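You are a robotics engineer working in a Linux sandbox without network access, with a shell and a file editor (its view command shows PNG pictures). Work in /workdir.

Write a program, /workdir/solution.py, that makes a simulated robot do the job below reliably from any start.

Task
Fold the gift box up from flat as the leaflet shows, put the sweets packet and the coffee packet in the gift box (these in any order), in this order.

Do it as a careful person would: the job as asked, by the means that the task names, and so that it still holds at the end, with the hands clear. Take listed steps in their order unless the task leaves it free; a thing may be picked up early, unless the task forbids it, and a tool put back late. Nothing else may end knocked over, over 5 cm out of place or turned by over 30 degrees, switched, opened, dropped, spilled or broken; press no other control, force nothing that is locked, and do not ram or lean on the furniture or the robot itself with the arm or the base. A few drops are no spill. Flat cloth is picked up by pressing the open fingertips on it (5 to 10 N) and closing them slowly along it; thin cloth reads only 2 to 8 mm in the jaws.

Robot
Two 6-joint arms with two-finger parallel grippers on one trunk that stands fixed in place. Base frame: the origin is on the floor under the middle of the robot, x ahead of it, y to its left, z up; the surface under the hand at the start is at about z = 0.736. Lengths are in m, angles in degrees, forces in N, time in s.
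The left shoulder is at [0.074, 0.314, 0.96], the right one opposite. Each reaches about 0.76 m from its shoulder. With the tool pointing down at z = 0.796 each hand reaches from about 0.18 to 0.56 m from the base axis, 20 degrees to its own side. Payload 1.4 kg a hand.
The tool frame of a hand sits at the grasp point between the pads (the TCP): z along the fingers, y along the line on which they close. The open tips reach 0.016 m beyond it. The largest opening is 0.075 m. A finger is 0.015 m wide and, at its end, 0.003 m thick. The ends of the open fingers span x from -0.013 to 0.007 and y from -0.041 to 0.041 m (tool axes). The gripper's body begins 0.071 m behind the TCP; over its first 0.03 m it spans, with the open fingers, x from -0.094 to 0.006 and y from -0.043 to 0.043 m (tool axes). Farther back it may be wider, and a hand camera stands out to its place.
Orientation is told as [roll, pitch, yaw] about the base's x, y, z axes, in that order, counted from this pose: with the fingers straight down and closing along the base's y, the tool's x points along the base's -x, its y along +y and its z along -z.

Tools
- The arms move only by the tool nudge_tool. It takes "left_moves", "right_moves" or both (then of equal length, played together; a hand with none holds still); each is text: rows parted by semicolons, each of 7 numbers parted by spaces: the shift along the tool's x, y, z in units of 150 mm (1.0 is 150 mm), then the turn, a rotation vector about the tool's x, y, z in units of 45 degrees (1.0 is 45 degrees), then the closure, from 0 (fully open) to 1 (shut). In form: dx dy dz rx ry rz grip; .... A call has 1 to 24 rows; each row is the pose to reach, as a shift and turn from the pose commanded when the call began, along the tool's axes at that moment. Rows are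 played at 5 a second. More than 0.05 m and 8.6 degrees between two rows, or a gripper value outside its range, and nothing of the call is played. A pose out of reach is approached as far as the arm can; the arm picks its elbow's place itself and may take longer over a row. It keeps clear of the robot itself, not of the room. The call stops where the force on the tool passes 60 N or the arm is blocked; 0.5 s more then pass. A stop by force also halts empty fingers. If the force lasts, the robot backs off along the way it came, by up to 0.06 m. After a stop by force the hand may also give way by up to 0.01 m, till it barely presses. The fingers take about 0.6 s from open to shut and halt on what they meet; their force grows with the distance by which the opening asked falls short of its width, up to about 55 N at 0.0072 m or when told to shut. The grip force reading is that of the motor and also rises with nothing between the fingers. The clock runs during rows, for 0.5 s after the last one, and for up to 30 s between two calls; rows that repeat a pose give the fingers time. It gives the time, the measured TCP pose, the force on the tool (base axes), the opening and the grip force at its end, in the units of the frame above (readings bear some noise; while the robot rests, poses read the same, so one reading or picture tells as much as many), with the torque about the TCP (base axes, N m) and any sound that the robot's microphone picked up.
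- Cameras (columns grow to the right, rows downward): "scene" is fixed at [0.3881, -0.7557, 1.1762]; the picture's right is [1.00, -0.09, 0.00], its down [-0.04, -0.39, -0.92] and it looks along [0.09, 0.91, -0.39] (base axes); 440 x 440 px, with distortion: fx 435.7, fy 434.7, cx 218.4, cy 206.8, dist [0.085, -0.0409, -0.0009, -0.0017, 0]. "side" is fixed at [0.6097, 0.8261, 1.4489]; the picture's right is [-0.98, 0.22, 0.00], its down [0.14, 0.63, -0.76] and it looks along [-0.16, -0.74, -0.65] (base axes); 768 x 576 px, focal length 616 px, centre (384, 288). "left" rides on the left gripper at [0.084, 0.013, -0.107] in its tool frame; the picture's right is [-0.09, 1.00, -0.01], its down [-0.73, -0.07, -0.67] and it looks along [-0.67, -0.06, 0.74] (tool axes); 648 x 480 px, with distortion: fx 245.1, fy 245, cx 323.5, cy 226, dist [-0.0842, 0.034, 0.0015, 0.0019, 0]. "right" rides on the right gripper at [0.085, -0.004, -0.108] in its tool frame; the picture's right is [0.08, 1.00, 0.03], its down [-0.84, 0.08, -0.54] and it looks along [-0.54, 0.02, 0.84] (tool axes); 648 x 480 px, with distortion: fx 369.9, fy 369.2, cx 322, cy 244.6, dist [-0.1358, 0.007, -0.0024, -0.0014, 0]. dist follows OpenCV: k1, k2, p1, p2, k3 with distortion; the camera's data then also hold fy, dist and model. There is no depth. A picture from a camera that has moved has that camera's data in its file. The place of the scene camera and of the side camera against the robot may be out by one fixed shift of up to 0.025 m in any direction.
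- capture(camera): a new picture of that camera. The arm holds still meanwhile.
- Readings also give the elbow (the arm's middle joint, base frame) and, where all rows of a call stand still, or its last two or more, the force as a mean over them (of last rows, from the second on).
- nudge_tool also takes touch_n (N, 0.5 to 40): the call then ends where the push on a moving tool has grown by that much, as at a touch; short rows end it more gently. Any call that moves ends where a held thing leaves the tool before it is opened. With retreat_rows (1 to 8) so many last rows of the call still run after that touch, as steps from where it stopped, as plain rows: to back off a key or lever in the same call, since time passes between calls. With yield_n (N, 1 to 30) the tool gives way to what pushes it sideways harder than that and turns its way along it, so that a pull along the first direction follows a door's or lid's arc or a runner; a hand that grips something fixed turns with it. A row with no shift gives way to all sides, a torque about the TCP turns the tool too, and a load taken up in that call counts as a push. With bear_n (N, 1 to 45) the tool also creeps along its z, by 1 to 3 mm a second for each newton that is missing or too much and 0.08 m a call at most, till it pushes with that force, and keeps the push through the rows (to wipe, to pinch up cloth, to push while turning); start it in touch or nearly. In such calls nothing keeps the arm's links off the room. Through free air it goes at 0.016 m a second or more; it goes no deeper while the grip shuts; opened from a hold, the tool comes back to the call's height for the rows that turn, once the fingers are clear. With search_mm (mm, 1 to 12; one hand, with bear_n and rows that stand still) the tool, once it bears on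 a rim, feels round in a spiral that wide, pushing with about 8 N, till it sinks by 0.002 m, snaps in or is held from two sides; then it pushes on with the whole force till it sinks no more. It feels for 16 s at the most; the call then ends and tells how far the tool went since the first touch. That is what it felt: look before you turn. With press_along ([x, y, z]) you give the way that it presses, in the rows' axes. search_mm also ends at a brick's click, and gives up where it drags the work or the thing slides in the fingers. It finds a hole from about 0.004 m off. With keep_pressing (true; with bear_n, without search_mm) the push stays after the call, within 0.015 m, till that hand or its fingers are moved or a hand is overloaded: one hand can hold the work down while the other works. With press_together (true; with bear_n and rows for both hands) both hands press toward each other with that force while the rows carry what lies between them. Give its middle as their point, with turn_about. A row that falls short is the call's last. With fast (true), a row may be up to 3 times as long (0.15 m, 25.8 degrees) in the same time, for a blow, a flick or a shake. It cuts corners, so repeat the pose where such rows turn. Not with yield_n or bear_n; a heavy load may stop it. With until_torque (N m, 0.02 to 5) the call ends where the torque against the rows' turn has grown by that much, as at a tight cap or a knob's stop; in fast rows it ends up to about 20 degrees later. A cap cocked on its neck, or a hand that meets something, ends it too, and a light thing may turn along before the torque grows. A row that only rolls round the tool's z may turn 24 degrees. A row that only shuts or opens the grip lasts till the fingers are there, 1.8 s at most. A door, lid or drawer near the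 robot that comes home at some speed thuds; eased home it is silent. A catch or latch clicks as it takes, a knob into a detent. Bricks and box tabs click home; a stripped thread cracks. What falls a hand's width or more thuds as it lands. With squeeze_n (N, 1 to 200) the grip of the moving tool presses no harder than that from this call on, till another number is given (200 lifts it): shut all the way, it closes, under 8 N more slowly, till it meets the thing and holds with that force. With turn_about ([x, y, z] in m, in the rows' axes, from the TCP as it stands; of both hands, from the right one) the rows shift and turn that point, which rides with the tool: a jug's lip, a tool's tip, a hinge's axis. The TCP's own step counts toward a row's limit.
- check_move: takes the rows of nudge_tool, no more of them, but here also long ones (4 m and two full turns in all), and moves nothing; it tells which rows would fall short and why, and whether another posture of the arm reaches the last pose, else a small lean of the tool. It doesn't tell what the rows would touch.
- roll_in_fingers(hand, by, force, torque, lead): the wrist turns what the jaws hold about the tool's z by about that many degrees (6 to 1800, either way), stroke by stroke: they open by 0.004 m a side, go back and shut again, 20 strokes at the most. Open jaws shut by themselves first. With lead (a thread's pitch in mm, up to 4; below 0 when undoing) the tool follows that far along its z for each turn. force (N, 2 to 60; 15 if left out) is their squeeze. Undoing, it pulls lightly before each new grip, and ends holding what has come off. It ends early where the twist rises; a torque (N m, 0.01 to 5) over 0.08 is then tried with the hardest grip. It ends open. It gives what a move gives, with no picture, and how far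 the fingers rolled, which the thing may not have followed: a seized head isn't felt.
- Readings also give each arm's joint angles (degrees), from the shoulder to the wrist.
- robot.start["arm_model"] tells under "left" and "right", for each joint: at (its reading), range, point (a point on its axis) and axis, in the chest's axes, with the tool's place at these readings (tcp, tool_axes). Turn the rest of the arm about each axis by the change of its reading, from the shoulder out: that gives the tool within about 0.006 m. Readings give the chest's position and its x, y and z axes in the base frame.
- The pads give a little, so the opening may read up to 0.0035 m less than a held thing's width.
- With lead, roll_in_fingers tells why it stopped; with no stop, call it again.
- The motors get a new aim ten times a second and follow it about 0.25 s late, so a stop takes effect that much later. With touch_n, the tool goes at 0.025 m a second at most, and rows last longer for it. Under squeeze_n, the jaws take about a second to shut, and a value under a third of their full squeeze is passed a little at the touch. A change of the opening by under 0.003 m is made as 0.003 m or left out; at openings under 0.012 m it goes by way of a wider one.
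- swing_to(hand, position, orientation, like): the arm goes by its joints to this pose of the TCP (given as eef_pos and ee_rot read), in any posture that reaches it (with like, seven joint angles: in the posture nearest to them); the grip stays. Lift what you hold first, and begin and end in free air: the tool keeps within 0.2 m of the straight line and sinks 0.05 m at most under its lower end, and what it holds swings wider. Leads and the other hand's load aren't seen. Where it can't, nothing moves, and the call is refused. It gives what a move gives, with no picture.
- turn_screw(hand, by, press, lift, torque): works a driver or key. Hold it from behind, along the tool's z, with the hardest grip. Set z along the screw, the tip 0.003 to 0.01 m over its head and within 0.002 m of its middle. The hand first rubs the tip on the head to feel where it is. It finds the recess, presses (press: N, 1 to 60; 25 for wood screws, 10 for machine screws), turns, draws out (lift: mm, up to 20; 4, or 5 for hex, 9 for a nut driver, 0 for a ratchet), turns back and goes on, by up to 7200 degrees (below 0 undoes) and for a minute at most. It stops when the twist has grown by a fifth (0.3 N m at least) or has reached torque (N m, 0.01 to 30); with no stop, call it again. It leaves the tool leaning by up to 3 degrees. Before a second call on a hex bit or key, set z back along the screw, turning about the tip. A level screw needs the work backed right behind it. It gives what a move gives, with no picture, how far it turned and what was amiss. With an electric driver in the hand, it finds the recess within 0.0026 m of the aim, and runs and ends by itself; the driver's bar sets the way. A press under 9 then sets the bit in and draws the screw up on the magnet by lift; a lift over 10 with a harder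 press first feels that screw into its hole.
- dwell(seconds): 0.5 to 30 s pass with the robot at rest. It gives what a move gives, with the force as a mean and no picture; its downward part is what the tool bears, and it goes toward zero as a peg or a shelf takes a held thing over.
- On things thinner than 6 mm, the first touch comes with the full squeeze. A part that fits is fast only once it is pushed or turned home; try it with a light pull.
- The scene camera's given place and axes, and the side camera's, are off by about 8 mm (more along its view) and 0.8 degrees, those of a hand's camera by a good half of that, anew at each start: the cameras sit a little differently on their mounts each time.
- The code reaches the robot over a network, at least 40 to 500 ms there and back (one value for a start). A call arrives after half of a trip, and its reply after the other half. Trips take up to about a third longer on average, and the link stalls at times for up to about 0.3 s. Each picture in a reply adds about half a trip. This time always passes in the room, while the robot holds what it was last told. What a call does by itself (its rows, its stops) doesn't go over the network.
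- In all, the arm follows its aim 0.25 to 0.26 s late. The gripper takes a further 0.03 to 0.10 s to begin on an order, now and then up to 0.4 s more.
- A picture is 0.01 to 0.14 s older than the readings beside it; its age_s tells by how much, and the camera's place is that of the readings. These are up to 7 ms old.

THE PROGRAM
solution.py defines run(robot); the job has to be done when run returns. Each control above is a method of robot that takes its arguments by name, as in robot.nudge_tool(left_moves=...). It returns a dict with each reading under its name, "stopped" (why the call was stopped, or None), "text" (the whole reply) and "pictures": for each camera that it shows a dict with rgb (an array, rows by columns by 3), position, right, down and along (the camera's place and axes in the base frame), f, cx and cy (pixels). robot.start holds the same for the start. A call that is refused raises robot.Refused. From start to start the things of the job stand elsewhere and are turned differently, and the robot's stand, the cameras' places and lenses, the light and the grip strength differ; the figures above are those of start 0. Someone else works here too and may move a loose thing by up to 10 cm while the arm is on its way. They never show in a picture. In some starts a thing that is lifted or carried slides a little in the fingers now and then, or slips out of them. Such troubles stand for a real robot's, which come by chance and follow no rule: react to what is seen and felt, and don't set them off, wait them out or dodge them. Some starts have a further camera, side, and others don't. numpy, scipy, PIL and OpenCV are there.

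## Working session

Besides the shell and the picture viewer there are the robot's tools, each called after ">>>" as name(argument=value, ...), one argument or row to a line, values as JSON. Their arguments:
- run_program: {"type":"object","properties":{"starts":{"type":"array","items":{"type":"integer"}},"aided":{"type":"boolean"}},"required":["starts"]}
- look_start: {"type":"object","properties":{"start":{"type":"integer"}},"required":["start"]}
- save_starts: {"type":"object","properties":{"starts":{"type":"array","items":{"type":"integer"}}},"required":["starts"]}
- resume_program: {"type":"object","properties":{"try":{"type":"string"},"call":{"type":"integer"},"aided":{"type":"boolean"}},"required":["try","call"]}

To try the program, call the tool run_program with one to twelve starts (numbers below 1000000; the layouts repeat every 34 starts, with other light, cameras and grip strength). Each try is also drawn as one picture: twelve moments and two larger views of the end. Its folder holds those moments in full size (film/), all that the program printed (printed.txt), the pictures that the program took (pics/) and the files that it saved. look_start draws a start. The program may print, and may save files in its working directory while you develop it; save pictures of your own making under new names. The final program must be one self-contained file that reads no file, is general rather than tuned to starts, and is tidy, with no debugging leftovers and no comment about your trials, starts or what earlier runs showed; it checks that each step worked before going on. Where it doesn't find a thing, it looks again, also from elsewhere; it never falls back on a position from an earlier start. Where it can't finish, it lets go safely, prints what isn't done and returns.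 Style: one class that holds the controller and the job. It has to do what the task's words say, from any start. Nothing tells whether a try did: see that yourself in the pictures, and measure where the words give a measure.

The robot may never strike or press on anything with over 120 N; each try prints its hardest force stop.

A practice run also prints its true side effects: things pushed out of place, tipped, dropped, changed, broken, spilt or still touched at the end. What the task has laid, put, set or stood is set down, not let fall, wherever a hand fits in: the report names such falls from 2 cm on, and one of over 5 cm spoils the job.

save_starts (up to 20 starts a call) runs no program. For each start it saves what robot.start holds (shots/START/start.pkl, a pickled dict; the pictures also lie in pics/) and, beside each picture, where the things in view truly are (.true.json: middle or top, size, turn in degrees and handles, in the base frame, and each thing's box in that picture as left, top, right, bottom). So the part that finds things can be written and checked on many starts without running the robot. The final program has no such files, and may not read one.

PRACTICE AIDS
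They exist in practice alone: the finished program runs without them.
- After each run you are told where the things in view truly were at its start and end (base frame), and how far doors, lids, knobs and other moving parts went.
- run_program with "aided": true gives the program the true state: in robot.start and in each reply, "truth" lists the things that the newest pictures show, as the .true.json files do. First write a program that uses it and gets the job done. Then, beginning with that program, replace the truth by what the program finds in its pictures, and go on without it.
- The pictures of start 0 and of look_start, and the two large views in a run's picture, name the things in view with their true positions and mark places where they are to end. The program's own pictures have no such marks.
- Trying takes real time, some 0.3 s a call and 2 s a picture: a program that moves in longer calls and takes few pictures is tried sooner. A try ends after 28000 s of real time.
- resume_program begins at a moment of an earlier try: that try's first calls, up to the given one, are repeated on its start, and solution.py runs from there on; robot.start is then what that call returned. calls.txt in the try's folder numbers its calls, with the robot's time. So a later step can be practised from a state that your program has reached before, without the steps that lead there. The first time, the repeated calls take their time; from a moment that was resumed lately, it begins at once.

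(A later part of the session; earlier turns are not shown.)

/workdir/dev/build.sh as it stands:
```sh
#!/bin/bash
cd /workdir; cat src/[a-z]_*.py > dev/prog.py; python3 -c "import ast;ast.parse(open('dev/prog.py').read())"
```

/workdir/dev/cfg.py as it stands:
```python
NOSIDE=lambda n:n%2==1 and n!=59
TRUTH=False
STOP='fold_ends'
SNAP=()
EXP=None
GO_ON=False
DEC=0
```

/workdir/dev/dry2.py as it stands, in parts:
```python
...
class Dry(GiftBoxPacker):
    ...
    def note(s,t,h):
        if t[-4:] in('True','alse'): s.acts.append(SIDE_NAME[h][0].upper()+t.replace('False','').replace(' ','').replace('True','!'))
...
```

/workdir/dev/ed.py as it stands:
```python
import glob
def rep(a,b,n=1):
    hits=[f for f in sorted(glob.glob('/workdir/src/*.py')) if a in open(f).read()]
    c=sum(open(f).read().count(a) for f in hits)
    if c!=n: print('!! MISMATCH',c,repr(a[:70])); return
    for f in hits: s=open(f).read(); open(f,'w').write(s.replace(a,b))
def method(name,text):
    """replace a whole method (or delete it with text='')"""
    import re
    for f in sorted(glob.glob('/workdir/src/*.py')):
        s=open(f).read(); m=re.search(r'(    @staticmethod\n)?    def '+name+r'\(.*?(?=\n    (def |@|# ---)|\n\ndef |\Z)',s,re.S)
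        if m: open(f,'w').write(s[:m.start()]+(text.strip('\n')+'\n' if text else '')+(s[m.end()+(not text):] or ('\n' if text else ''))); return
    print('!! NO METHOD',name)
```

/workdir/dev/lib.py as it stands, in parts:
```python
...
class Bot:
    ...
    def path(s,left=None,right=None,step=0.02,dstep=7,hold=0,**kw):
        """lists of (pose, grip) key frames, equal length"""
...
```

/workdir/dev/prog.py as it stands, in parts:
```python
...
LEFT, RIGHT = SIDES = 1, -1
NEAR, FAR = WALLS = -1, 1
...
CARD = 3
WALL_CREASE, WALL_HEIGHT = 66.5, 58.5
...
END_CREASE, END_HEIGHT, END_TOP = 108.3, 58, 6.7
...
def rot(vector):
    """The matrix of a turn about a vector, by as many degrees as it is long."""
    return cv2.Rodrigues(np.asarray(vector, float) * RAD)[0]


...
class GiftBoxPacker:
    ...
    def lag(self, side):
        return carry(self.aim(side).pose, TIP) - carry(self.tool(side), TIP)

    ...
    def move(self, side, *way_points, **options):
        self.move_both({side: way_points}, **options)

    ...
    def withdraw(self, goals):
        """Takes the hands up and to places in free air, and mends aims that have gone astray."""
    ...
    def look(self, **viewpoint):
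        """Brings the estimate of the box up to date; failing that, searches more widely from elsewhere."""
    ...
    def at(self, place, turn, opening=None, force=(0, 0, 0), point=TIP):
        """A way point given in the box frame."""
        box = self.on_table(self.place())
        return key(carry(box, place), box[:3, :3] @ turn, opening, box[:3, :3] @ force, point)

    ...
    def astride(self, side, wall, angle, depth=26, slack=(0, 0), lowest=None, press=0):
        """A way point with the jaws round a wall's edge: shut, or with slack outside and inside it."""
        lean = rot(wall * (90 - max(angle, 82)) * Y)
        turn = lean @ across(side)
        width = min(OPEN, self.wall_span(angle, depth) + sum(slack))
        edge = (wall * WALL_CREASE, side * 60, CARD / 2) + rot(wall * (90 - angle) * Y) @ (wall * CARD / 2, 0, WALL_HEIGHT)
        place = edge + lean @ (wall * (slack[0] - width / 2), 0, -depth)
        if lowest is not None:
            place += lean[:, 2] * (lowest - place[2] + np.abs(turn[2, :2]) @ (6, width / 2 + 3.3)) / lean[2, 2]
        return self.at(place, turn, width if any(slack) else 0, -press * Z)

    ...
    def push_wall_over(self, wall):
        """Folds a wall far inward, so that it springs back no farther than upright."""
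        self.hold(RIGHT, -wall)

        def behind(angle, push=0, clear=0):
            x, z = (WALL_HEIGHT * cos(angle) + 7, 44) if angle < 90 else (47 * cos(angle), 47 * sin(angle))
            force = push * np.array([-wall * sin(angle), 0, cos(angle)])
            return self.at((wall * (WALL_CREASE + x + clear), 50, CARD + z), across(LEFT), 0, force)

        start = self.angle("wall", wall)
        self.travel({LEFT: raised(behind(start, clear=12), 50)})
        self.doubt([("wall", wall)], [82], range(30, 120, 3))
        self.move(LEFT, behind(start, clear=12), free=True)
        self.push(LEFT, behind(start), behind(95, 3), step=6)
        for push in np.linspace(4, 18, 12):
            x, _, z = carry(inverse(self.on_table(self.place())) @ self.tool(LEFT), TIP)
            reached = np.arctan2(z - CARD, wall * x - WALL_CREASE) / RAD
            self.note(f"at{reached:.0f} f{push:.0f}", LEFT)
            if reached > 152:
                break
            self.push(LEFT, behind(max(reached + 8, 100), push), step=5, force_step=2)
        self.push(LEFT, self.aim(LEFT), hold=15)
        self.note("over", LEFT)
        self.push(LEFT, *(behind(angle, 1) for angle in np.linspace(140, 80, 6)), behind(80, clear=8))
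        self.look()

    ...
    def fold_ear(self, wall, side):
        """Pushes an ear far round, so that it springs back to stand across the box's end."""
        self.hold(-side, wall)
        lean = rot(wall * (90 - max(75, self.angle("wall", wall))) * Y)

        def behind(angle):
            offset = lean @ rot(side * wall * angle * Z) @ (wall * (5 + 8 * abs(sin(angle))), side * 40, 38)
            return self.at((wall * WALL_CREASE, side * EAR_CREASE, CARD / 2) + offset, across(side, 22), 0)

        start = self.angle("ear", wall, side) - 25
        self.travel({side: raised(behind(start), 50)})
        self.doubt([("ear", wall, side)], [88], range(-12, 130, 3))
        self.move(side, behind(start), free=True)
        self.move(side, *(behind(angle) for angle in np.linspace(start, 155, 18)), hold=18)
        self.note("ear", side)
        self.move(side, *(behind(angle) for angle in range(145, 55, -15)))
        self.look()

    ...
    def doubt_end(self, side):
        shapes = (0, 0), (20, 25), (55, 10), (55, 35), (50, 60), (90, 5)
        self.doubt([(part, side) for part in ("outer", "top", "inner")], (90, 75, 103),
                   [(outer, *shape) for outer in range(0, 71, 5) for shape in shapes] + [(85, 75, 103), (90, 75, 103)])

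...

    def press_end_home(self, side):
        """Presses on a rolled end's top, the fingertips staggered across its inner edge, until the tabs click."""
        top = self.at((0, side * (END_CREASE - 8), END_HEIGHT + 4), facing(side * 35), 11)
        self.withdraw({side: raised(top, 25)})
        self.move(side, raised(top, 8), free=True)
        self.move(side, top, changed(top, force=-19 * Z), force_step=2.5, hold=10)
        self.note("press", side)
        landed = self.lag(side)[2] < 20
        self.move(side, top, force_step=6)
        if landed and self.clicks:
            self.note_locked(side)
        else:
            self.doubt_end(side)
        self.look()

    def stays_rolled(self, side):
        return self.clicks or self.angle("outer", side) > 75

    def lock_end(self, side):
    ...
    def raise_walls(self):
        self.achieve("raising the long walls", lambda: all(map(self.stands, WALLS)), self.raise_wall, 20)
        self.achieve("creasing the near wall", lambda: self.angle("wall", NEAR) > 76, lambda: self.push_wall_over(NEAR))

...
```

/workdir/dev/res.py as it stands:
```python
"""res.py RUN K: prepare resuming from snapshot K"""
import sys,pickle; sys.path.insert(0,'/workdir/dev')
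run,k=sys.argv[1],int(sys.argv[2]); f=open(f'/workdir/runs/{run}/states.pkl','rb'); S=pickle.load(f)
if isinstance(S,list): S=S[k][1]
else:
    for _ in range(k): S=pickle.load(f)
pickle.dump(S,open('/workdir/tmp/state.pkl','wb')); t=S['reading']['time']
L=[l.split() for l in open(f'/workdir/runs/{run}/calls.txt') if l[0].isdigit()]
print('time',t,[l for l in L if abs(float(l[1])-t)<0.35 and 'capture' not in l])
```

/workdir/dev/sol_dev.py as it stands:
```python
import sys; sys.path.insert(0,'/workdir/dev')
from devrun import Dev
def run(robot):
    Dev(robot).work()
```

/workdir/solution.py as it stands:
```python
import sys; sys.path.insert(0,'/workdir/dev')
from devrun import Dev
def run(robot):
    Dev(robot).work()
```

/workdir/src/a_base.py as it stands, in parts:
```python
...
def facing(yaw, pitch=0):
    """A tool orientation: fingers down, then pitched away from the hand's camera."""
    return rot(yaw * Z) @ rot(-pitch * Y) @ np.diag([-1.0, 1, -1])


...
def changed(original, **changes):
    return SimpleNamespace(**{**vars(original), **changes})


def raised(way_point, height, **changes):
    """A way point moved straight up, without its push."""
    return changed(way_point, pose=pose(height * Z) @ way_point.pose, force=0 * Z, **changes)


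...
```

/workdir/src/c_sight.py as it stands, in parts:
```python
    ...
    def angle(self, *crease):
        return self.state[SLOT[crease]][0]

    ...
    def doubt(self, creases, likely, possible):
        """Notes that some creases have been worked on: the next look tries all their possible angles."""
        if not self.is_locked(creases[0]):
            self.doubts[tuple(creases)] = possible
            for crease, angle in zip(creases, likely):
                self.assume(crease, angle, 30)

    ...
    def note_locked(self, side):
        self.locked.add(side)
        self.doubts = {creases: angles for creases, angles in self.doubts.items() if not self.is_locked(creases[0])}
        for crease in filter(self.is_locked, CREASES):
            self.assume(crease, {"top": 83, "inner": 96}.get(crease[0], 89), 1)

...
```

```bash
cd /workdir; cat dev/rolls.py dev/strokes.py dev/sum.py
```

```text
import sys,re,glob
for f in sorted(glob.glob(f'/workdir/runs/{sys.argv[1]}/log.txt')):
    L=open(f).read().split('\n'); o=''
    for i,l in enumerate(L):
        m=re.search(r'(\d+)\[(lift|upright|ahead|rolled|deep)\].* m(\[\S+\]).* W\[(\d+).*\|(.) \[(-?\d+),-?(\d+),(-?\d+)\]',l)
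        if m:
            a=re.search(m[5].upper()+r'\[([^\]]+)\]',l); a=a[1] if a else ''
            if m[2]=='lift': o+=f'\n{f[14:17]}_{f[23:-8]}#{m[1]}{m[5]}'
            else: o+=f' {m[2][0]}({m[3]} W{m[4]} {a.replace("90,90|","")} y{m[7]} z{m[8]})'
    print(o,end='')
print()
import sys,re,glob
for f in sorted(glob.glob(f'/workdir/runs/{sys.argv[1]}/log.txt')):
    L=open(f).read().split('\n'); o=''
    for i,l in enumerate(L):
        m=re.search(r'(\d+)\[(deep|narrow|top|stroke|press)\].*\|(.) \[(-?\d+),(-?\d+),(-?\d+)\] lag\[\S+,(-?\d+)\] F\[\S+,(-?\d+)\] w(\d+)',l)
        if 'heard' in l: o+=' CLICK'
        if m:
            a=re.search(m[3].upper()+r'\[[-\d,]+\|([^\]]+)\]',l); a=a[1] if a else ''; a=a[3:] if a.startswith('90,') else a
            if m[2]=='deep': o+=f'\n{f[14:17]}_{f[23:-8]}#{m[1]}{m[3]}'
            else: o+=f' {m[2][0]}({a} z{m[6]}'+(f' F{m[8]} w{m[9]})' if m[2]=='stroke' else ')')
    print(o,end='')
print()
"""sum.py RUN [start k0 k1]: brief summary of all logs of a run, or the lines between snapshots"""
import sys,glob,re
run=sys.argv[1]
if len(sys.argv)>2:
    L=open(f'/workdir/runs/{run}_start{sys.argv[2]}/log.txt').read().split('\n'); a,b=int(sys.argv[3]),int(sys.argv[4]); k=-1; last={}
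    for l in L:
        m=re.match(r'(?:== |  )(\d+)[ \[]',l)
        if m: k=int(m[1])
        if a<=k<=b and 'left the tool' not in l:
            if not l.startswith('look'):
                for t in 'WLR':
                    m=re.search(r' '+t+r'\[[^]]*\]',l)
                    if m:
                        if last.get(t)==m[0]: l=l.replace(m[0],'')
                        last[t]=m[0]
            print(re.sub(r' \d+s ',' ',l)[:210])
    sys.exit()
for d in sorted(glob.glob(f'/workdir/runs/{run}_*')):
    o=[]; qs=[]; last=None
    for l in open(d+'/log.txt'):
        l=l.strip()
        if l.startswith('=='):
            w=l.split(); g=w[2][:4]+''.join(x[0] for x in w[4:]); o.append(f'{w[1]}' if g==last else f'{g}:{w[1]}'); last=g
        elif l.startswith('look'): qs.append(float(re.search(r' q(\S+)',l)[1]))
        elif l.startswith('!!'):
            if 'left the tool' not in l: o.append('<'+re.sub(r'hand out of reach, approached as far as the arm can: rows? [\d, ]+|; the commanded pose.*','',l[3:])[:90]+'>')
        elif l.startswith('PRINT'): o.append('{'+l.split(':',1)[-1].strip()[:60]+'}')
        elif l.startswith('edge'): o.append(' '.join(l.split()[:2]))
        elif l.startswith(('GAVE','DONE','time','Traceback','File')) or 'Error' in l: o.append(l[:110])
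    c=[]
    for x in o:
        if not c or c[-1]!=x: c.append(x)
    print(d.split('start')[-1]+':',' '.join(c)[:1500],f'qmin {min(qs+[1]):.2f}')
```

```bash
cd /workdir && ls runs/058_start70 && cat runs/058_start70/printed.txt; python3 dev/strokes.py '05[67]*' | cut -c1-420
```

```text
calls.txt
film
film.png
pics
printed.txt
solution.py
The box is folded and both packets are in it.

056_57#47r t(89,80,84 z33) s(89,79,91 z24 F29 w15) t(89,75,97 z30) s(70,105 z19 F26 w12) t(89,74,95 z25) CLICK s(83,98 z0 F21 w9) p(86,93 z56)
056_57#63l t(89,92,71 z37) s(89,92,71 z27 F30 w17) t(89,91,72 z36) s(89,91,72 z25 F28 w17) t(89,92,69 z36) s(89,87,78 z23 F28 w18)
056_57#73l t(89,78,92 z26) s(71,105 z14 F24 w13) t(70,106 z32) CLICK s(82,98 z2 F21 w10) p(85,94 z57)
056_60#59r t(89,96,65 z29) s(89,96,66 z6 F20 w27) t(89,74,98 z20) s(89,73,99 z2 F21 w17) t(89,75,92 z24)
056_60#69r t(89,76,95 z23) s(89,72,101 z2 F21 w16) t(70,109 z31) s(75,104 z2 F21 w10) t(76,103 z33) CLICK s(82,98 z2 F21 w10) p(87,92 z55)
056_60#85l t(22,95,2 z34)
056_60#94l t(23,59,1 z30) s(3,59,1 z2 F21 w8) t(14,59,1 z31) s(3,59,1 z2 F23 w8) t(12,59,1 z31) s(3,59,1 z2 F22 w10)
056_60#107l t(6,144,7 z34) s(0,148,7 z23 F31 w12) t(5,150,6 z31) s(0,151,10 z19 F28 w13) t(0,157,10 z32) s(0,158,10 z1 F21 w10)
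056_60#120l t(17,94,2 z49)
056_60#129l t(12,94,1 z33) s(2,94,1 z1 F20 w9) t(12,94,1 z35) s(1,94,1 z1 F20 w10) t(12,93,1 z32) s(1,93,1 z1 F20 w10)
056_60#142l t(17,94,2 z48) s(17,94,2 z31 F33 w10) t(17,94,2 z46) s(17,94,2 z31 F32 w10) t(17,94,2 z45) s(4,94,1 z2 F21 w10)
056_60#157l t(12,89,1 z33) s(3,89,1 z1 F22 w10) t(8,89,1 z32) s(3,89,1 z1 F22 w8) t(8,89,1 z32) s(3,89,1 z1 F23 w10)
056_60#170l t(12,91,1 z31) s(0,91,1 z1 F22 w10) t(7,91,1 z33) s(2,91,1 z1 F20 w8) t(7,91,1 z33) s(3,91,1 z1 F21 w10)
056_60#183l t(11,92,1 z34) s(2,92,1 z1 F21 w10) t(4,92,1 z32) s(2,91,1 z1 F21 w10) t(5,90,1 z33) s(2,90,1 z1 F20 w10)
056_60#196l t(9,106,9 z68) s(0,92,1 z1 F24 w10) t(4,91,1 z35) s(2,91,1 z1 F20 w10) t(4,89,0 z33) s(1,89,0 z1 F20 w10)
056_60#209l t(3,98,8 z64) s(4,100,10 z19 F29 w8) t(15,119,-1 z34)
056_60#220l t(0,145,4 z28) s(0,146,3 z21 F29 w20) t(0,146,3 z28) s(0,149,2 z19 F29 w20) t(5,147,4 z30) s(0,148,4 z21 F29 w15)
056_60#235l t(1,147,4 z29) s(0,150,4 z21 F29 w13) t(4,150,5 z30) s(0,151,5 z20 F30 w10) t(6,148,5 z31) s(0,150,6 z19 F29 w13)
056_60#248l t(7,147,4 z33) s(0,150,4 z22 F29 w11) t(5,151,5 z29) s(0,156,8 z16 F27 w15) t(2,156,7 z29) s(2,94,1 z0 F22 w8)
056_60#261l t(6,147,4 z32) s(0,150,4 z22 F29 w12) t(6,151,4 z31) s(0,156,7 z17 F27 w14) t(10,147,6 z32) s(0,150,6 z21 F29 w9)
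056_60#274l t(8,147,4 z33) s(0,152,5 z20 F29 w11) t(6,149,5 z32) s(0,153,5 z19 F29 w10) t(3,156,6 z29) s(3,94,1 z0 F21 w10)
056_60#287l t(10,93,1 z33) s(3,93,1 z0 F22 w8) t(10,93,1 z35) s(2,93,1 z0 F20 w10) t(10,93,1 z33) s(2,93,1 z0 F20 w10)
056_60#300l t(10,92,1 z31) s(3,92,1 z0 F20 w10) t(10,92,1 z31) s(2,92,1 z0 F21 w8) t(10,92,1 z32) s(2,92,1 z0 F21 w9)
056_60#315l t(10,92,1 z32) s(2,92,1 z0 F21 w9) t(10,92,1 z33) s(1,92,1 z0 F21 w8) t(10,92,1 z32) s(2,92,1 z0 F21 w10)
056_60#328l t(15,91,1 z32) s(2,91,1 z0 F22 w10) t(14,91,1 z34) s(3,91,1 z0 F21 w9) t(13,91,1 z33) s(3,91,1 z0 F19 w10)
056_60#341l t(14,93,1 z31) s(3,93,1 z0 F22 w8) t(14,93,1 z32) s(2,93,1 z0 F21 w9) t(13,93,1 z33) s(3,93,1 z0 F18 w10)
056_60#354l t(14,94,1 z34) s(2,94,1 z0 F19 w8) t(13,94,1 z33) s(2,94,1 z0 F20 w9) t(13,94,1 z35) s(2,94,1 z0 F20 w10)
056_60#367l t(7,148,4 z31) s(0,151,6 z19 F28 w13) t(8,148,5 z32) s(0,154,5 z19 F28 w10) t(3,157,6 z33) s(0,151,9 z18 F28 w13)
056_60#380l t(10,93,1 z31) s(3,93,1 z0 F20 w9) t(10,93,1 z34) s(2,93,1 z0 F22 w8) t(10,93,1 z33) s(2,93,1 z0 F25 w12)
056_62#62r t(89,92,70 z30) s(89,92,70 z21 F29 w19) t(89,90,73 z30) s(89,90,73 z20 F28 w19) t(89,90,74 z28) s(89,90,74 z22 F29 w19)
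056_62#72r t(89,73,94 z28) s(89,74,98 z17 F27 w15) t(70,109 z32) CLICK s(84,97 z2 F23 w9) p(92,88 z56)
056_62#86l t(89,84,82 z34) s(89,84,82 z24 F30 w16) t(89,85,80 z35) s(89,84,82 z25 F30 w16) t(89,86,79 z28) s(89,79,90 z20 F28 w17)
056_62#96l t(70,109 z33) s(74,106 z2 F22 w9) t(76,103 z32) CLICK s(83,97 z17 F28 w10) p(87,92 z56)
056_64#51r t(89,91,72 z29) s(89,82,85 z3 F20 w22) t(70,106 z34) s(76,104 z4 F23 w10) t(78,101 z33) CLICK s(83,98 z4 F18 w10) p(88,91 z58)
056_64#67l t(89,98,62 z32) s(89,98,63 z9 F24 w25) CLICK t(82,97 z32) s(85,95 z-1 F20 w10) p(88,91 z54)
057_41#81r n(70,106 z11) t(70,106 z31) s(78,103 z4 F14 w10) t(79,101 z34) CLICK s(82,98 z4 F12 w10) p(92,88 z60)
057_41#96l n(70,106 z8) t(70,107 z36) CLICK s(82,99 z1 F11 w9) p(93,88 z57)
057_55#59r n(71,104 z13) t(71,105 z30) CLICK s(81,99 z4 F6 w10) p(93,87 z60)
057_55#72l n(71,105 z12) t(70,106 z27) CLICK s(82,99 z4 F11 w10) p(84,96 z60)
057_60#58r n(71,104 z12) t(71,105 z24) CLICK s(80,100 z3 F11 w9) p(88,92 z59)
057_60#71l n(70,107 z14) t(70,108 z38) s(69,111 z27 F22 w8) t(71,105 z33) s(70,107 z21 F19 w11) t(70,108 z35) s(69,111 z28 F24 w9) t(71,104 z33) CLICK s(82,99 z3 F12 w10) p(90,90 z60)
057_62#54r n(70,108 z13) t(70,108 z33) s(69,111 z27 F23 w8) t(71,104 z30) s(70,108 z23 F21 w10) t(70,109 z31) s(70,110 z27 F23 w8) t(71,104 z31) s(70,108 z22 F21 w10) p(70,107 z61) n(71,106 z7) t(70,106 z34) CLICK s(82,98 z10 F15 w10) p(82,97 z60)
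057_62#78l n(70,108 z11) t(70,109 z39) s(77,103 z3 F14 w8) t(78,101 z37) CLICK s(82,99 z18 F18 w10) p(90,89 z59)
057_63#60r n(70,106 z10) t(70,106 z36) CLICK s(82,98 z2 F12 w9) p(86,93 z58)
057_63#73l n(70,106 z12) t(70,106 z26) CLICK s(81,100 z4 F12 w10) p(84,95 z60)
```

```bash
cd /workdir && cat > tmp/e.py <<'EOF'
import sys; sys.path.insert(0,'/workdir/dev')
from ed import *
rep('''            if reached > 152:
                break
''','''            if reached > (145 if start < 72 else 149):
                break
''')
rep('''        self.doubt([("wall", wall)], [82], range(30, 120, 3))
        self.move(LEFT, behind(start, clear=12), free=True)
''','''        self.doubt([("wall", wall)], [86], range(30, 120, 3))
        for side in SIDES:
            self.doubt([("ear", wall, side)], [-10], range(-51, 6, 3))
        self.move(LEFT, behind(start, clear=12), free=True)
''')
rep('''[88], range(-12, 130, 3))''','''[88], range(-51, 130, 3))''')
rep('''self.angle("wall", NEAR) > 76''','''self.angle("wall", NEAR) > 80''')
rep('''        edge = (wall * WALL_CREASE, side * 60, CARD / 2) + rot(wall * (90 - angle) * Y) @ (wall * CARD / 2, 0, WALL_HEIGHT)
''','''        crease = wall * WALL_CREASE, side * 60, CARD / 2
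        edge = crease + rot(wall * (90 - angle) * Y) @ (wall * CARD / 2, 0, WALL_HEIGHT)
''')
rep('''        shapes = (0, 0), (20, 25), (55, 10), (55, 35), (50, 60), (90, 5)
''','''        shapes = (0, 0), (20, 25), (20, 55), (18, 82), (55, 10), (55, 35), (50, 60), (90, 5)
''')
EOF
python3 tmp/e.py && dev/build.sh && python3 dev/res.py 059_start59 52 && cp dev/sol_dev.py solution.py
```

```text
time 313.7 [['191', '313.7', 's', 'nudge_tool']]
```

>>> resume_program(
  try="059_start59",
  call=191,
  aided=true,
)

```text
start 59: the program ran to its end; ended at 680 s after 225 calls; force stops 0; side effects: none; picture: runs/062_start59/film.png
truly, at the start (base frame, m): gift box middle [0.41, -0.206, 0.748], turned -103.0 degrees; sweets packet middle [0.509, 0.112, 0.762], turned -115.0 degrees; gift box inside top [0.414, -0.207, 0.75], turned -103.0 degrees; coffee packet middle [0.292, -0.464, 0.763], turned -51.0 degrees; gift box right front ear middle [0.287, -0.315, 0.748], turned to 0.0 degrees (shut 90.0, open 0.0); gift box right outer wall middle [0.379, -0.34, 0.748], turned to 0.0 degrees (shut 90.0, open 0.0); gift box front wall middle [0.317, -0.184, 0.748], turned to 0.0 degrees (shut 90.0, open 0.0); gift box right wall top middle [0.371, -0.371, 0.748], turned to 0.0 degrees (shut 90.0, open 0.0); gift box right inner wall middle [0.364, -0.402, 0.748], turned to 0.0 degrees (shut 90.0, open 0.0); gift box right back ear middle [0.471, -0.358, 0.748], turned to 0.0 degrees (shut 90.0, open 0.0); gift box back wall middle [0.503, -0.228, 0.748], turned to 0.0 degrees (shut 90.0, open 0.0); gift box left front ear middle [0.349, -0.053, 0.748], turned to 0.0 degrees (shut 90.0, open 0.0); gift box left outer wall middle [0.442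, -0.072, 0.748], turned to 0.0 degrees (shut 90.0, open 0.0); gift box left wall top middle [0.449, -0.04, 0.748], turned to 0.0 degrees (shut 90.0, open 0.0); gift box left back ear middle [0.533, -0.096, 0.748], turned to 0.0 degrees (shut 90.0, open 0.0); gift box left inner wall middle [0.457, -0.009, 0.748], turned to 0.0 degrees (shut 90.0, open 0.0)
truly, at the end (base frame, m): gift box middle [0.385, 0.007, 0.748], turned -89.0 degrees; sweets packet middle [0.37, 0.374, 0.762], turned -180.0 degrees; gift box inside top [0.389, 0.007, 0.75], turned -89.0 degrees; coffee packet middle [0.292, -0.464, 0.763], turned -51.0 degrees; gift box right wall top middle [0.386, -0.098, 0.807], turned to 83.5 degrees (shut 90.0, open 0.0); gift box left wall top middle [0.384, 0.112, 0.807], turned to 82.5 degrees (shut 90.0, open 0.0); gift box right outer wall middle [0.386, -0.102, 0.778], turned to 89.5 degrees (shut 90.0, open 0.0); gift box left outer wall middle [0.384, 0.115, 0.778], turned to 89.6 degrees (shut 90.0, open 0.0); gift box right inner wall middle [0.386, -0.095, 0.779], turned to 95.7 degrees (shut 90.0, open 0.0); gift box left inner wall middle [0.384, 0.108, 0.779], turned to 96.7 degrees (shut 90.0, open 0.0); gift box right back ear middle [0.423, -0.098, 0.777], turned to 89.6 degrees (shut 90.0, open 0.0); gift box right front ear middle [0.349, -0.099, 0.777], turned to 89.6 degrees (shut 90.0, open 0.0); gift box left back ear middle [0.421, 0.112, 0.777], turned to 89.6 degrees (shut 90.0, open 0.0); gift box left front ear middle [0.347, 0.111, 0.777], turned to 89.6 degrees (shut 90.0, open 0.0); gift box back wall middle [0.452, 0.007, 0.778], turned to 89.4 degrees (shut 90.0, open 0.0); gift box front wall middle [0.318, 0.006, 0.778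], turned to 89.4 degrees (shut 90.0, open 0.0)
truly, parts that move: gift box right front ear turns from 90 (shut) to 0 (open) degrees: 0 at the start, -27.8 to 147.5 on the way, 89.6 at the end; gift box right outer wall turns from 90 (shut) to 0 (open) degrees: 0 at the start, 0 to 90.4 on the way, 89.5 at the end; gift box front wall turns from 90 (shut) to 0 (open) degrees: 0 at the start, 0 to 148.5 on the way, 89.4 at the end; gift box right wall top turns from 90 (shut) to 0 (open) degrees: 0 at the start, 0 to 99.3 on the way, 83.5 at the end; gift box right inner wall turns from 90 (shut) to 0 (open) degrees: 0 at the start, 0 to 100.9 on the way, 95.7 at the end; gift box right back ear turns from 90 (shut) to 0 (open) degrees: 0 at the start, 0 to 154.2 on the way, 89.6 at the end; gift box back wall turns from 90 (shut) to 0 (open) degrees: 0 at the start, 0 to 89.4 on the way, 89.4 at the end; gift box left front ear turns from 90 (shut) to 0 (open) degrees: 0 at the start, -27.8 to 142.8 on the way, 89.6 at the end
```

```bash
cd /workdir && python3 dev/sum.py 062; python3 dev/rolls.py '062*'; python3 dev/strokes.py '062*'; grep -E '^look|over' runs/062_start59/log.txt | cut -c1-190
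```

```text
59: creanw:0 foldfle:10 foldnle:12 foldnre:15 foldfre:18 lockre:21 rollreo:22 <heard: click, click> lockle:33 rollleo:34 <heard: click, click> end:48 DONE time 679 real 663 cpu 22 qmin 0.77

062_59#23r u([-1,6,1] W84 89,90|89,1,1 y107 z40) r([-1,1,1] W86 90,99,32 y75 z35) d([-1,5,1] W86 90,99,51 y105 z13)
062_59#36l u([0,-6,-1] W87 89,89|87,1,1 y105 z41) r([-1,-1,-1] W88 89,98,34 y76 z36) d([-1,-6,-1] W88 89,98,54 y105 z12)

062_59#28r n(79,100 z12) t(80,99 z33) CLICK s(84,97 z6 F2 w10) p(83,96 z59)
062_59#41l n(70,107 z10) t(70,107 z36) s(73,107 z9 F7 w9) t(76,103 z33) CLICK s(82,99 z7 F3 w10) p(82,97 z61)
look26 325s q0.89 [393,-8,1] W[62,87] err[3,-6,-1] z-3
  9[over] 344s m[0,-2,0] W[148,88] L[-28,0] R[-28,0] |l [-25,51,29] lag[0,-1,-4] F[-10,2,12] w0
look27 349s q0.87 [394,-8,0] W[85,87] L[-13,0] R[-12,0] err[4,-6,-1] z-3
look28 367s q0.88 [394,-7,0] W[85,86] L[-13,86] R[-12,0] err[4,-5,-1] z-2
look29 374s q0.91 [386,-8,-1] W[85,61] L[-13,87] R[-12,0] err[4,-5,-1] z-2
look30 387s q0.93 [391,-1,1] W[87,61] L[-13,87] R[-12,0] err[3,-6,-1] z-2
look31 405s q0.93 [392,-1,1] W[87,61] L[82,87] R[-12,0] err[4,-6,-1] z-2
look32 412s q0.93 [391,-1,1] W[85,60] L[82,88] R[-12,0] err[3,-6,-1] z-2
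look33 425s q0.93 [393,3,0] W[86,60] L[82,88] R[-12,0] err[3,-5,-1] z-2
look34 443s q0.94 [395,4,1] W[85,60] L[82,87] R[83,0] err[3,-6,-1] z-2
look35 450s q0.95 [394,5,1] W[83,60] L[82,87] R[83,0] err[4,-6,-1] z-2
look36 463s q0.94 [392,1,0] W[82,87] L[82,87] R[83,0] err[3,-7,-1] z-2
look37 480s q0.94 [392,1,0] W[82,87] L[81,86] R[83,90] err[3,-6,-1] z-2
== 22 rolling the right end over
look38 487s q0.77 [397,33,1] W[80,87] L[81,87] R[83,91] err[5,-4,-1] z-2 TRUE W[84,89] L[82,89|3,0,0] R[85,89]
look39 541s q0.93 [388,52,1] W[85,87] L[81,86] R[80,91|89,73,104] err[5,-7,-1] z-3 TRUE W[88,88] L[82,89|1,0,0] R[90,90|90,83,96]
look40 561s q0.93 [387,52,0] W[87,88] L[81,86] R[89,89|89,83,96] err[3,-7,-1] z-3
== 34 rolling the left end over
look41 567s q0.94 [385,7,0] W[86,87] L[81,85] R[89,89|89,83,96] err[3,-7,-1] z-3
look42 572s q0.91 [386,7,0] W[86,87] L[80,85] R[89,89|89,83,96] err[4,-7,-1] z-2
look43 586s q0.92 [398,-44,1] W[86,87] L[82,87] R[89,89|89,83,96] err[3,-10,-1] z-2
look44 647s q0.92 [393,-50,0] W[86,87] L[81,83|90,75,103] R[89,89|89,83,96] err[3,-6,-1] z-2 TRUE W[89,89] L[90,90|90,81,98] R[90,90|90,84,96]
look45 667s q0.91 [393,-50,0] W[89,88] L[89,89|89,83,96] R[89,89|89,83,96] err[3,-6,-1] z-2
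look46 673s q0.88 [391,0,0] W[88,88] L[89,89|89,83,96] R[89,89|88,83,96] err[4,-7,-1] z-2
look47 679s q0.90 [388,-1,0] W[88,88] L[89,89|88,83,96] R[89,89|88,83,96] err[3,-8,-1] z-2
```

```bash
cd /workdir && for d in runs/057_start{41,55,60,62,63} runs/056_start{57,62,64} runs/062_start59; do echo $d; grep -E 'press\]' $d/log.txt | cut -c1-170 | sed -E 's/W\[[^]]*\] //'; grep -E 'set down|end' $d/log.txt | tail -1 | cut -c1-130; done
```

```text
runs/057_start41
  87[press] 578s m[0,0,0] L[83,91|1,0,0] R[90,90|90,92,88] |r [3,-100,60] lag[-3,0,2] F[0,-1,22] w11
  100[press] 676s m[1,0,0] L[90,90|90,93,88] R[90,90|90,92,87] |l [-1,102,57] lag[1,-2,5] F[0,0,20] w12
  110[set down] 766s m[0,0,0] W[90,89] L[90,90|90,92,88] R[90,90|90,92,87] |r [-1,-48,12] lag[1,3,-4] F[-1,0,6] w50
runs/057_start55
  63[press] 541s m[0,0,0] L[84,91|1,0,0] R[90,90|90,93,87] |r [1,-101,60] lag[-1,1,2] F[-2,0,22] w11
  76[press] 650s m[0,0,0] L[90,90|90,84,96] R[90,90|90,92,87] |l [0,102,60] lag[0,-2,2] F[3,-1,22] w11
  86[set down] 752s m[0,0,0] W[90,89] L[90,90|90,84,96] R[90,90|90,92,87] |r [-1,-44,17] lag[1,-1,-9] F[-2,-2,9] w51
runs/057_start60
  62[press] 491s m[0,0,0] L[85,90|1,0,0] R[90,90|90,88,92] |r [0,-102,59] lag[0,2,3] F[2,1,21] w11
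  81[press] 624s m[0,1,0] L[90,90|90,90,90] R[90,90|90,88,92] |l [1,100,60] lag[-1,0,2] F[-3,1,22] w11
  91[set down] 726s m[0,0,0] W[89,89] L[90,90|90,89,90] R[90,90|90,88,92] |r [0,-45,16] lag[0,0,-8] F[-1,1,8] w50
runs/057_start62
  64[press] 447s m[0,-1,0] L[84,88|1,0,0] R[90,90|90,70,107] |r [2,-102,61] lag[-2,1,1] F[2,0,22] w11
  69[press] 491s m[1,0,0] L[84,88|1,0,0] R[90,90|90,82,97] |r [1,-103,60] lag[-1,2,2] F[-2,-2,22] w11
  84[press] 598s m[0,0,0] L[90,90|90,90,89] R[90,90|90,82,97] |l [2,102,59] lag[-2,-2,3] F[0,-2,23] w11
  94[set down] 683s m[0,0,0] W[89,89] L[90,90|90,90,89] R[90,90|90,82,97] |r [2,-45,12] lag[-2,0,-4] F[0,1,3] w47
runs/057_start63
  64[press] 418s m[0,0,0] L[85,88|1,0,0] R[90,90|90,86,93] |r [0,-100,58] lag[0,0,4] F[1,0,21] w11
  77[press] 510s m[0,0,0] L[90,90|90,84,95] R[90,90|90,86,93] |l [3,103,60] lag[-3,-3,2] F[1,0,22] w11
  87[set down] 590s m[0,1,0] W[90,89] L[90,90|90,84,95] R[90,90|90,86,93] |r [3,-44,14] lag[-3,-1,-6] F[0,0,4] w45
runs/056_start57
  54[press] 379s m[0,-1,0] L[86,91|1,0,0] R[90,90|90,86,93] |r [1,-105,56] lag[-1,3,6] F[0,2,27] w11
  78[press] 505s m[0,0,0] L[90,90|90,85,94] R[90,90|90,86,93] |l [-2,103,57] lag[2,-1,5] F[-1,0,28] w11
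  88[set down] 584s m[0,0,0] W[89,89] L[90,90|90,85,94] R[90,90|90,86,93] |r [2,-41,15] lag[-2,-4,-7] F[0,0,6] w48
runs/056_start62
  77[press] 568s m[0,0,0] L[87,86|1,0,0] R[90,90|90,92,88] |r [-2,-104,56] lag[2,1,6] F[0,0,28] w10
  102[press] 725s m[0,-1,0] L[90,90|90,87,92] R[90,90|90,91,88] |l [-2,105,56] lag[2,-3,6] F[1,-1,28] w11
  112[set down] 818s m[0,0,0] W[91,89] L[90,90|90,87,92] R[90,90|90,91,88] |r [2,-44,15] lag[-2,-1,-7] F[-1,0,7] w47
runs/056_start64
  58[press] 441s m[0,0,0] L[84,92|1,0,0] R[90,90|90,88,91] |r [0,-107,58] lag[0,4,4] F[1,1,28] w11
  72[press] 534s m[1,1,0] L[90,90|90,88,91] R[90,90|90,88,91] |l [-3,104,54] lag[3,-2,8] F[0,1,27] w11
  82[set down] 619s m[6,1,2] W[89,89] L[90,90|90,88,91] R[90,90|90,88,91] |r [2,-45,17] lag[-2,1,-9] F[-2,0,7] w48
runs/062_start59
  32[press] 554s m[1,0,0] L[82,89|1,0,0] R[90,90|90,83,96] |r [0,-102,59] lag[0,2,3] F[-1,-1,22] w11
  47[press] 660s m[0,0,0] L[90,90|90,82,97] R[90,90|90,84,96] |l [2,102,61] lag[-2,-2,1] F[2,0,21] w11
== 48 end
```

```bash
cd /workdir && cat > tmp/e.py <<'EOF'
import sys; sys.path.insert(0,'/workdir/dev')
from ed import *
method('press_end_home','''
    def press_end_home(self, side):
        """Presses on a rolled end's top, the fingertips staggered across its inner edge, until the tabs click."""
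        tops = [self.at((0, side * (END_CREASE - inset), END_HEIGHT + 4), facing(side * 35), 11) for inset in (8, 12)]
        self.withdraw({side: raised(tops[0], 25)})
        landed = False
        for top in tops:
            self.move(side, raised(top, 8), free=True)
            self.move(side, top, changed(top, force=-19 * Z), force_step=2.5, hold=8)
            self.note("press", side)
            landed |= self.lag(side)[2] < 20
            self.move(side, top, raised(top, 8), force_step=6)
        if landed and self.clicks:
            self.note_locked(side)
        else:
            self.doubt_end(side)
        self.look()
''')
EOF
python3 tmp/e.py && dev/build.sh && sed -i "s/^STOP=.*/STOP=None/; s/ and n!=59//" dev/cfg.py && cat dev/cfg.py && ls shots | tr '\n' ' '
```

```text
NOSIDE=lambda n:n%2==1
TRUTH=False
STOP=None
SNAP=()
EXP=None
GO_ON=False
DEC=0
0 1 10 11 12 13 14 15 16 17 18 19 2 20 21 22 23 24 25 26 27 28 29 3 30 31 32 33 4 5 6 7 8 9 
```

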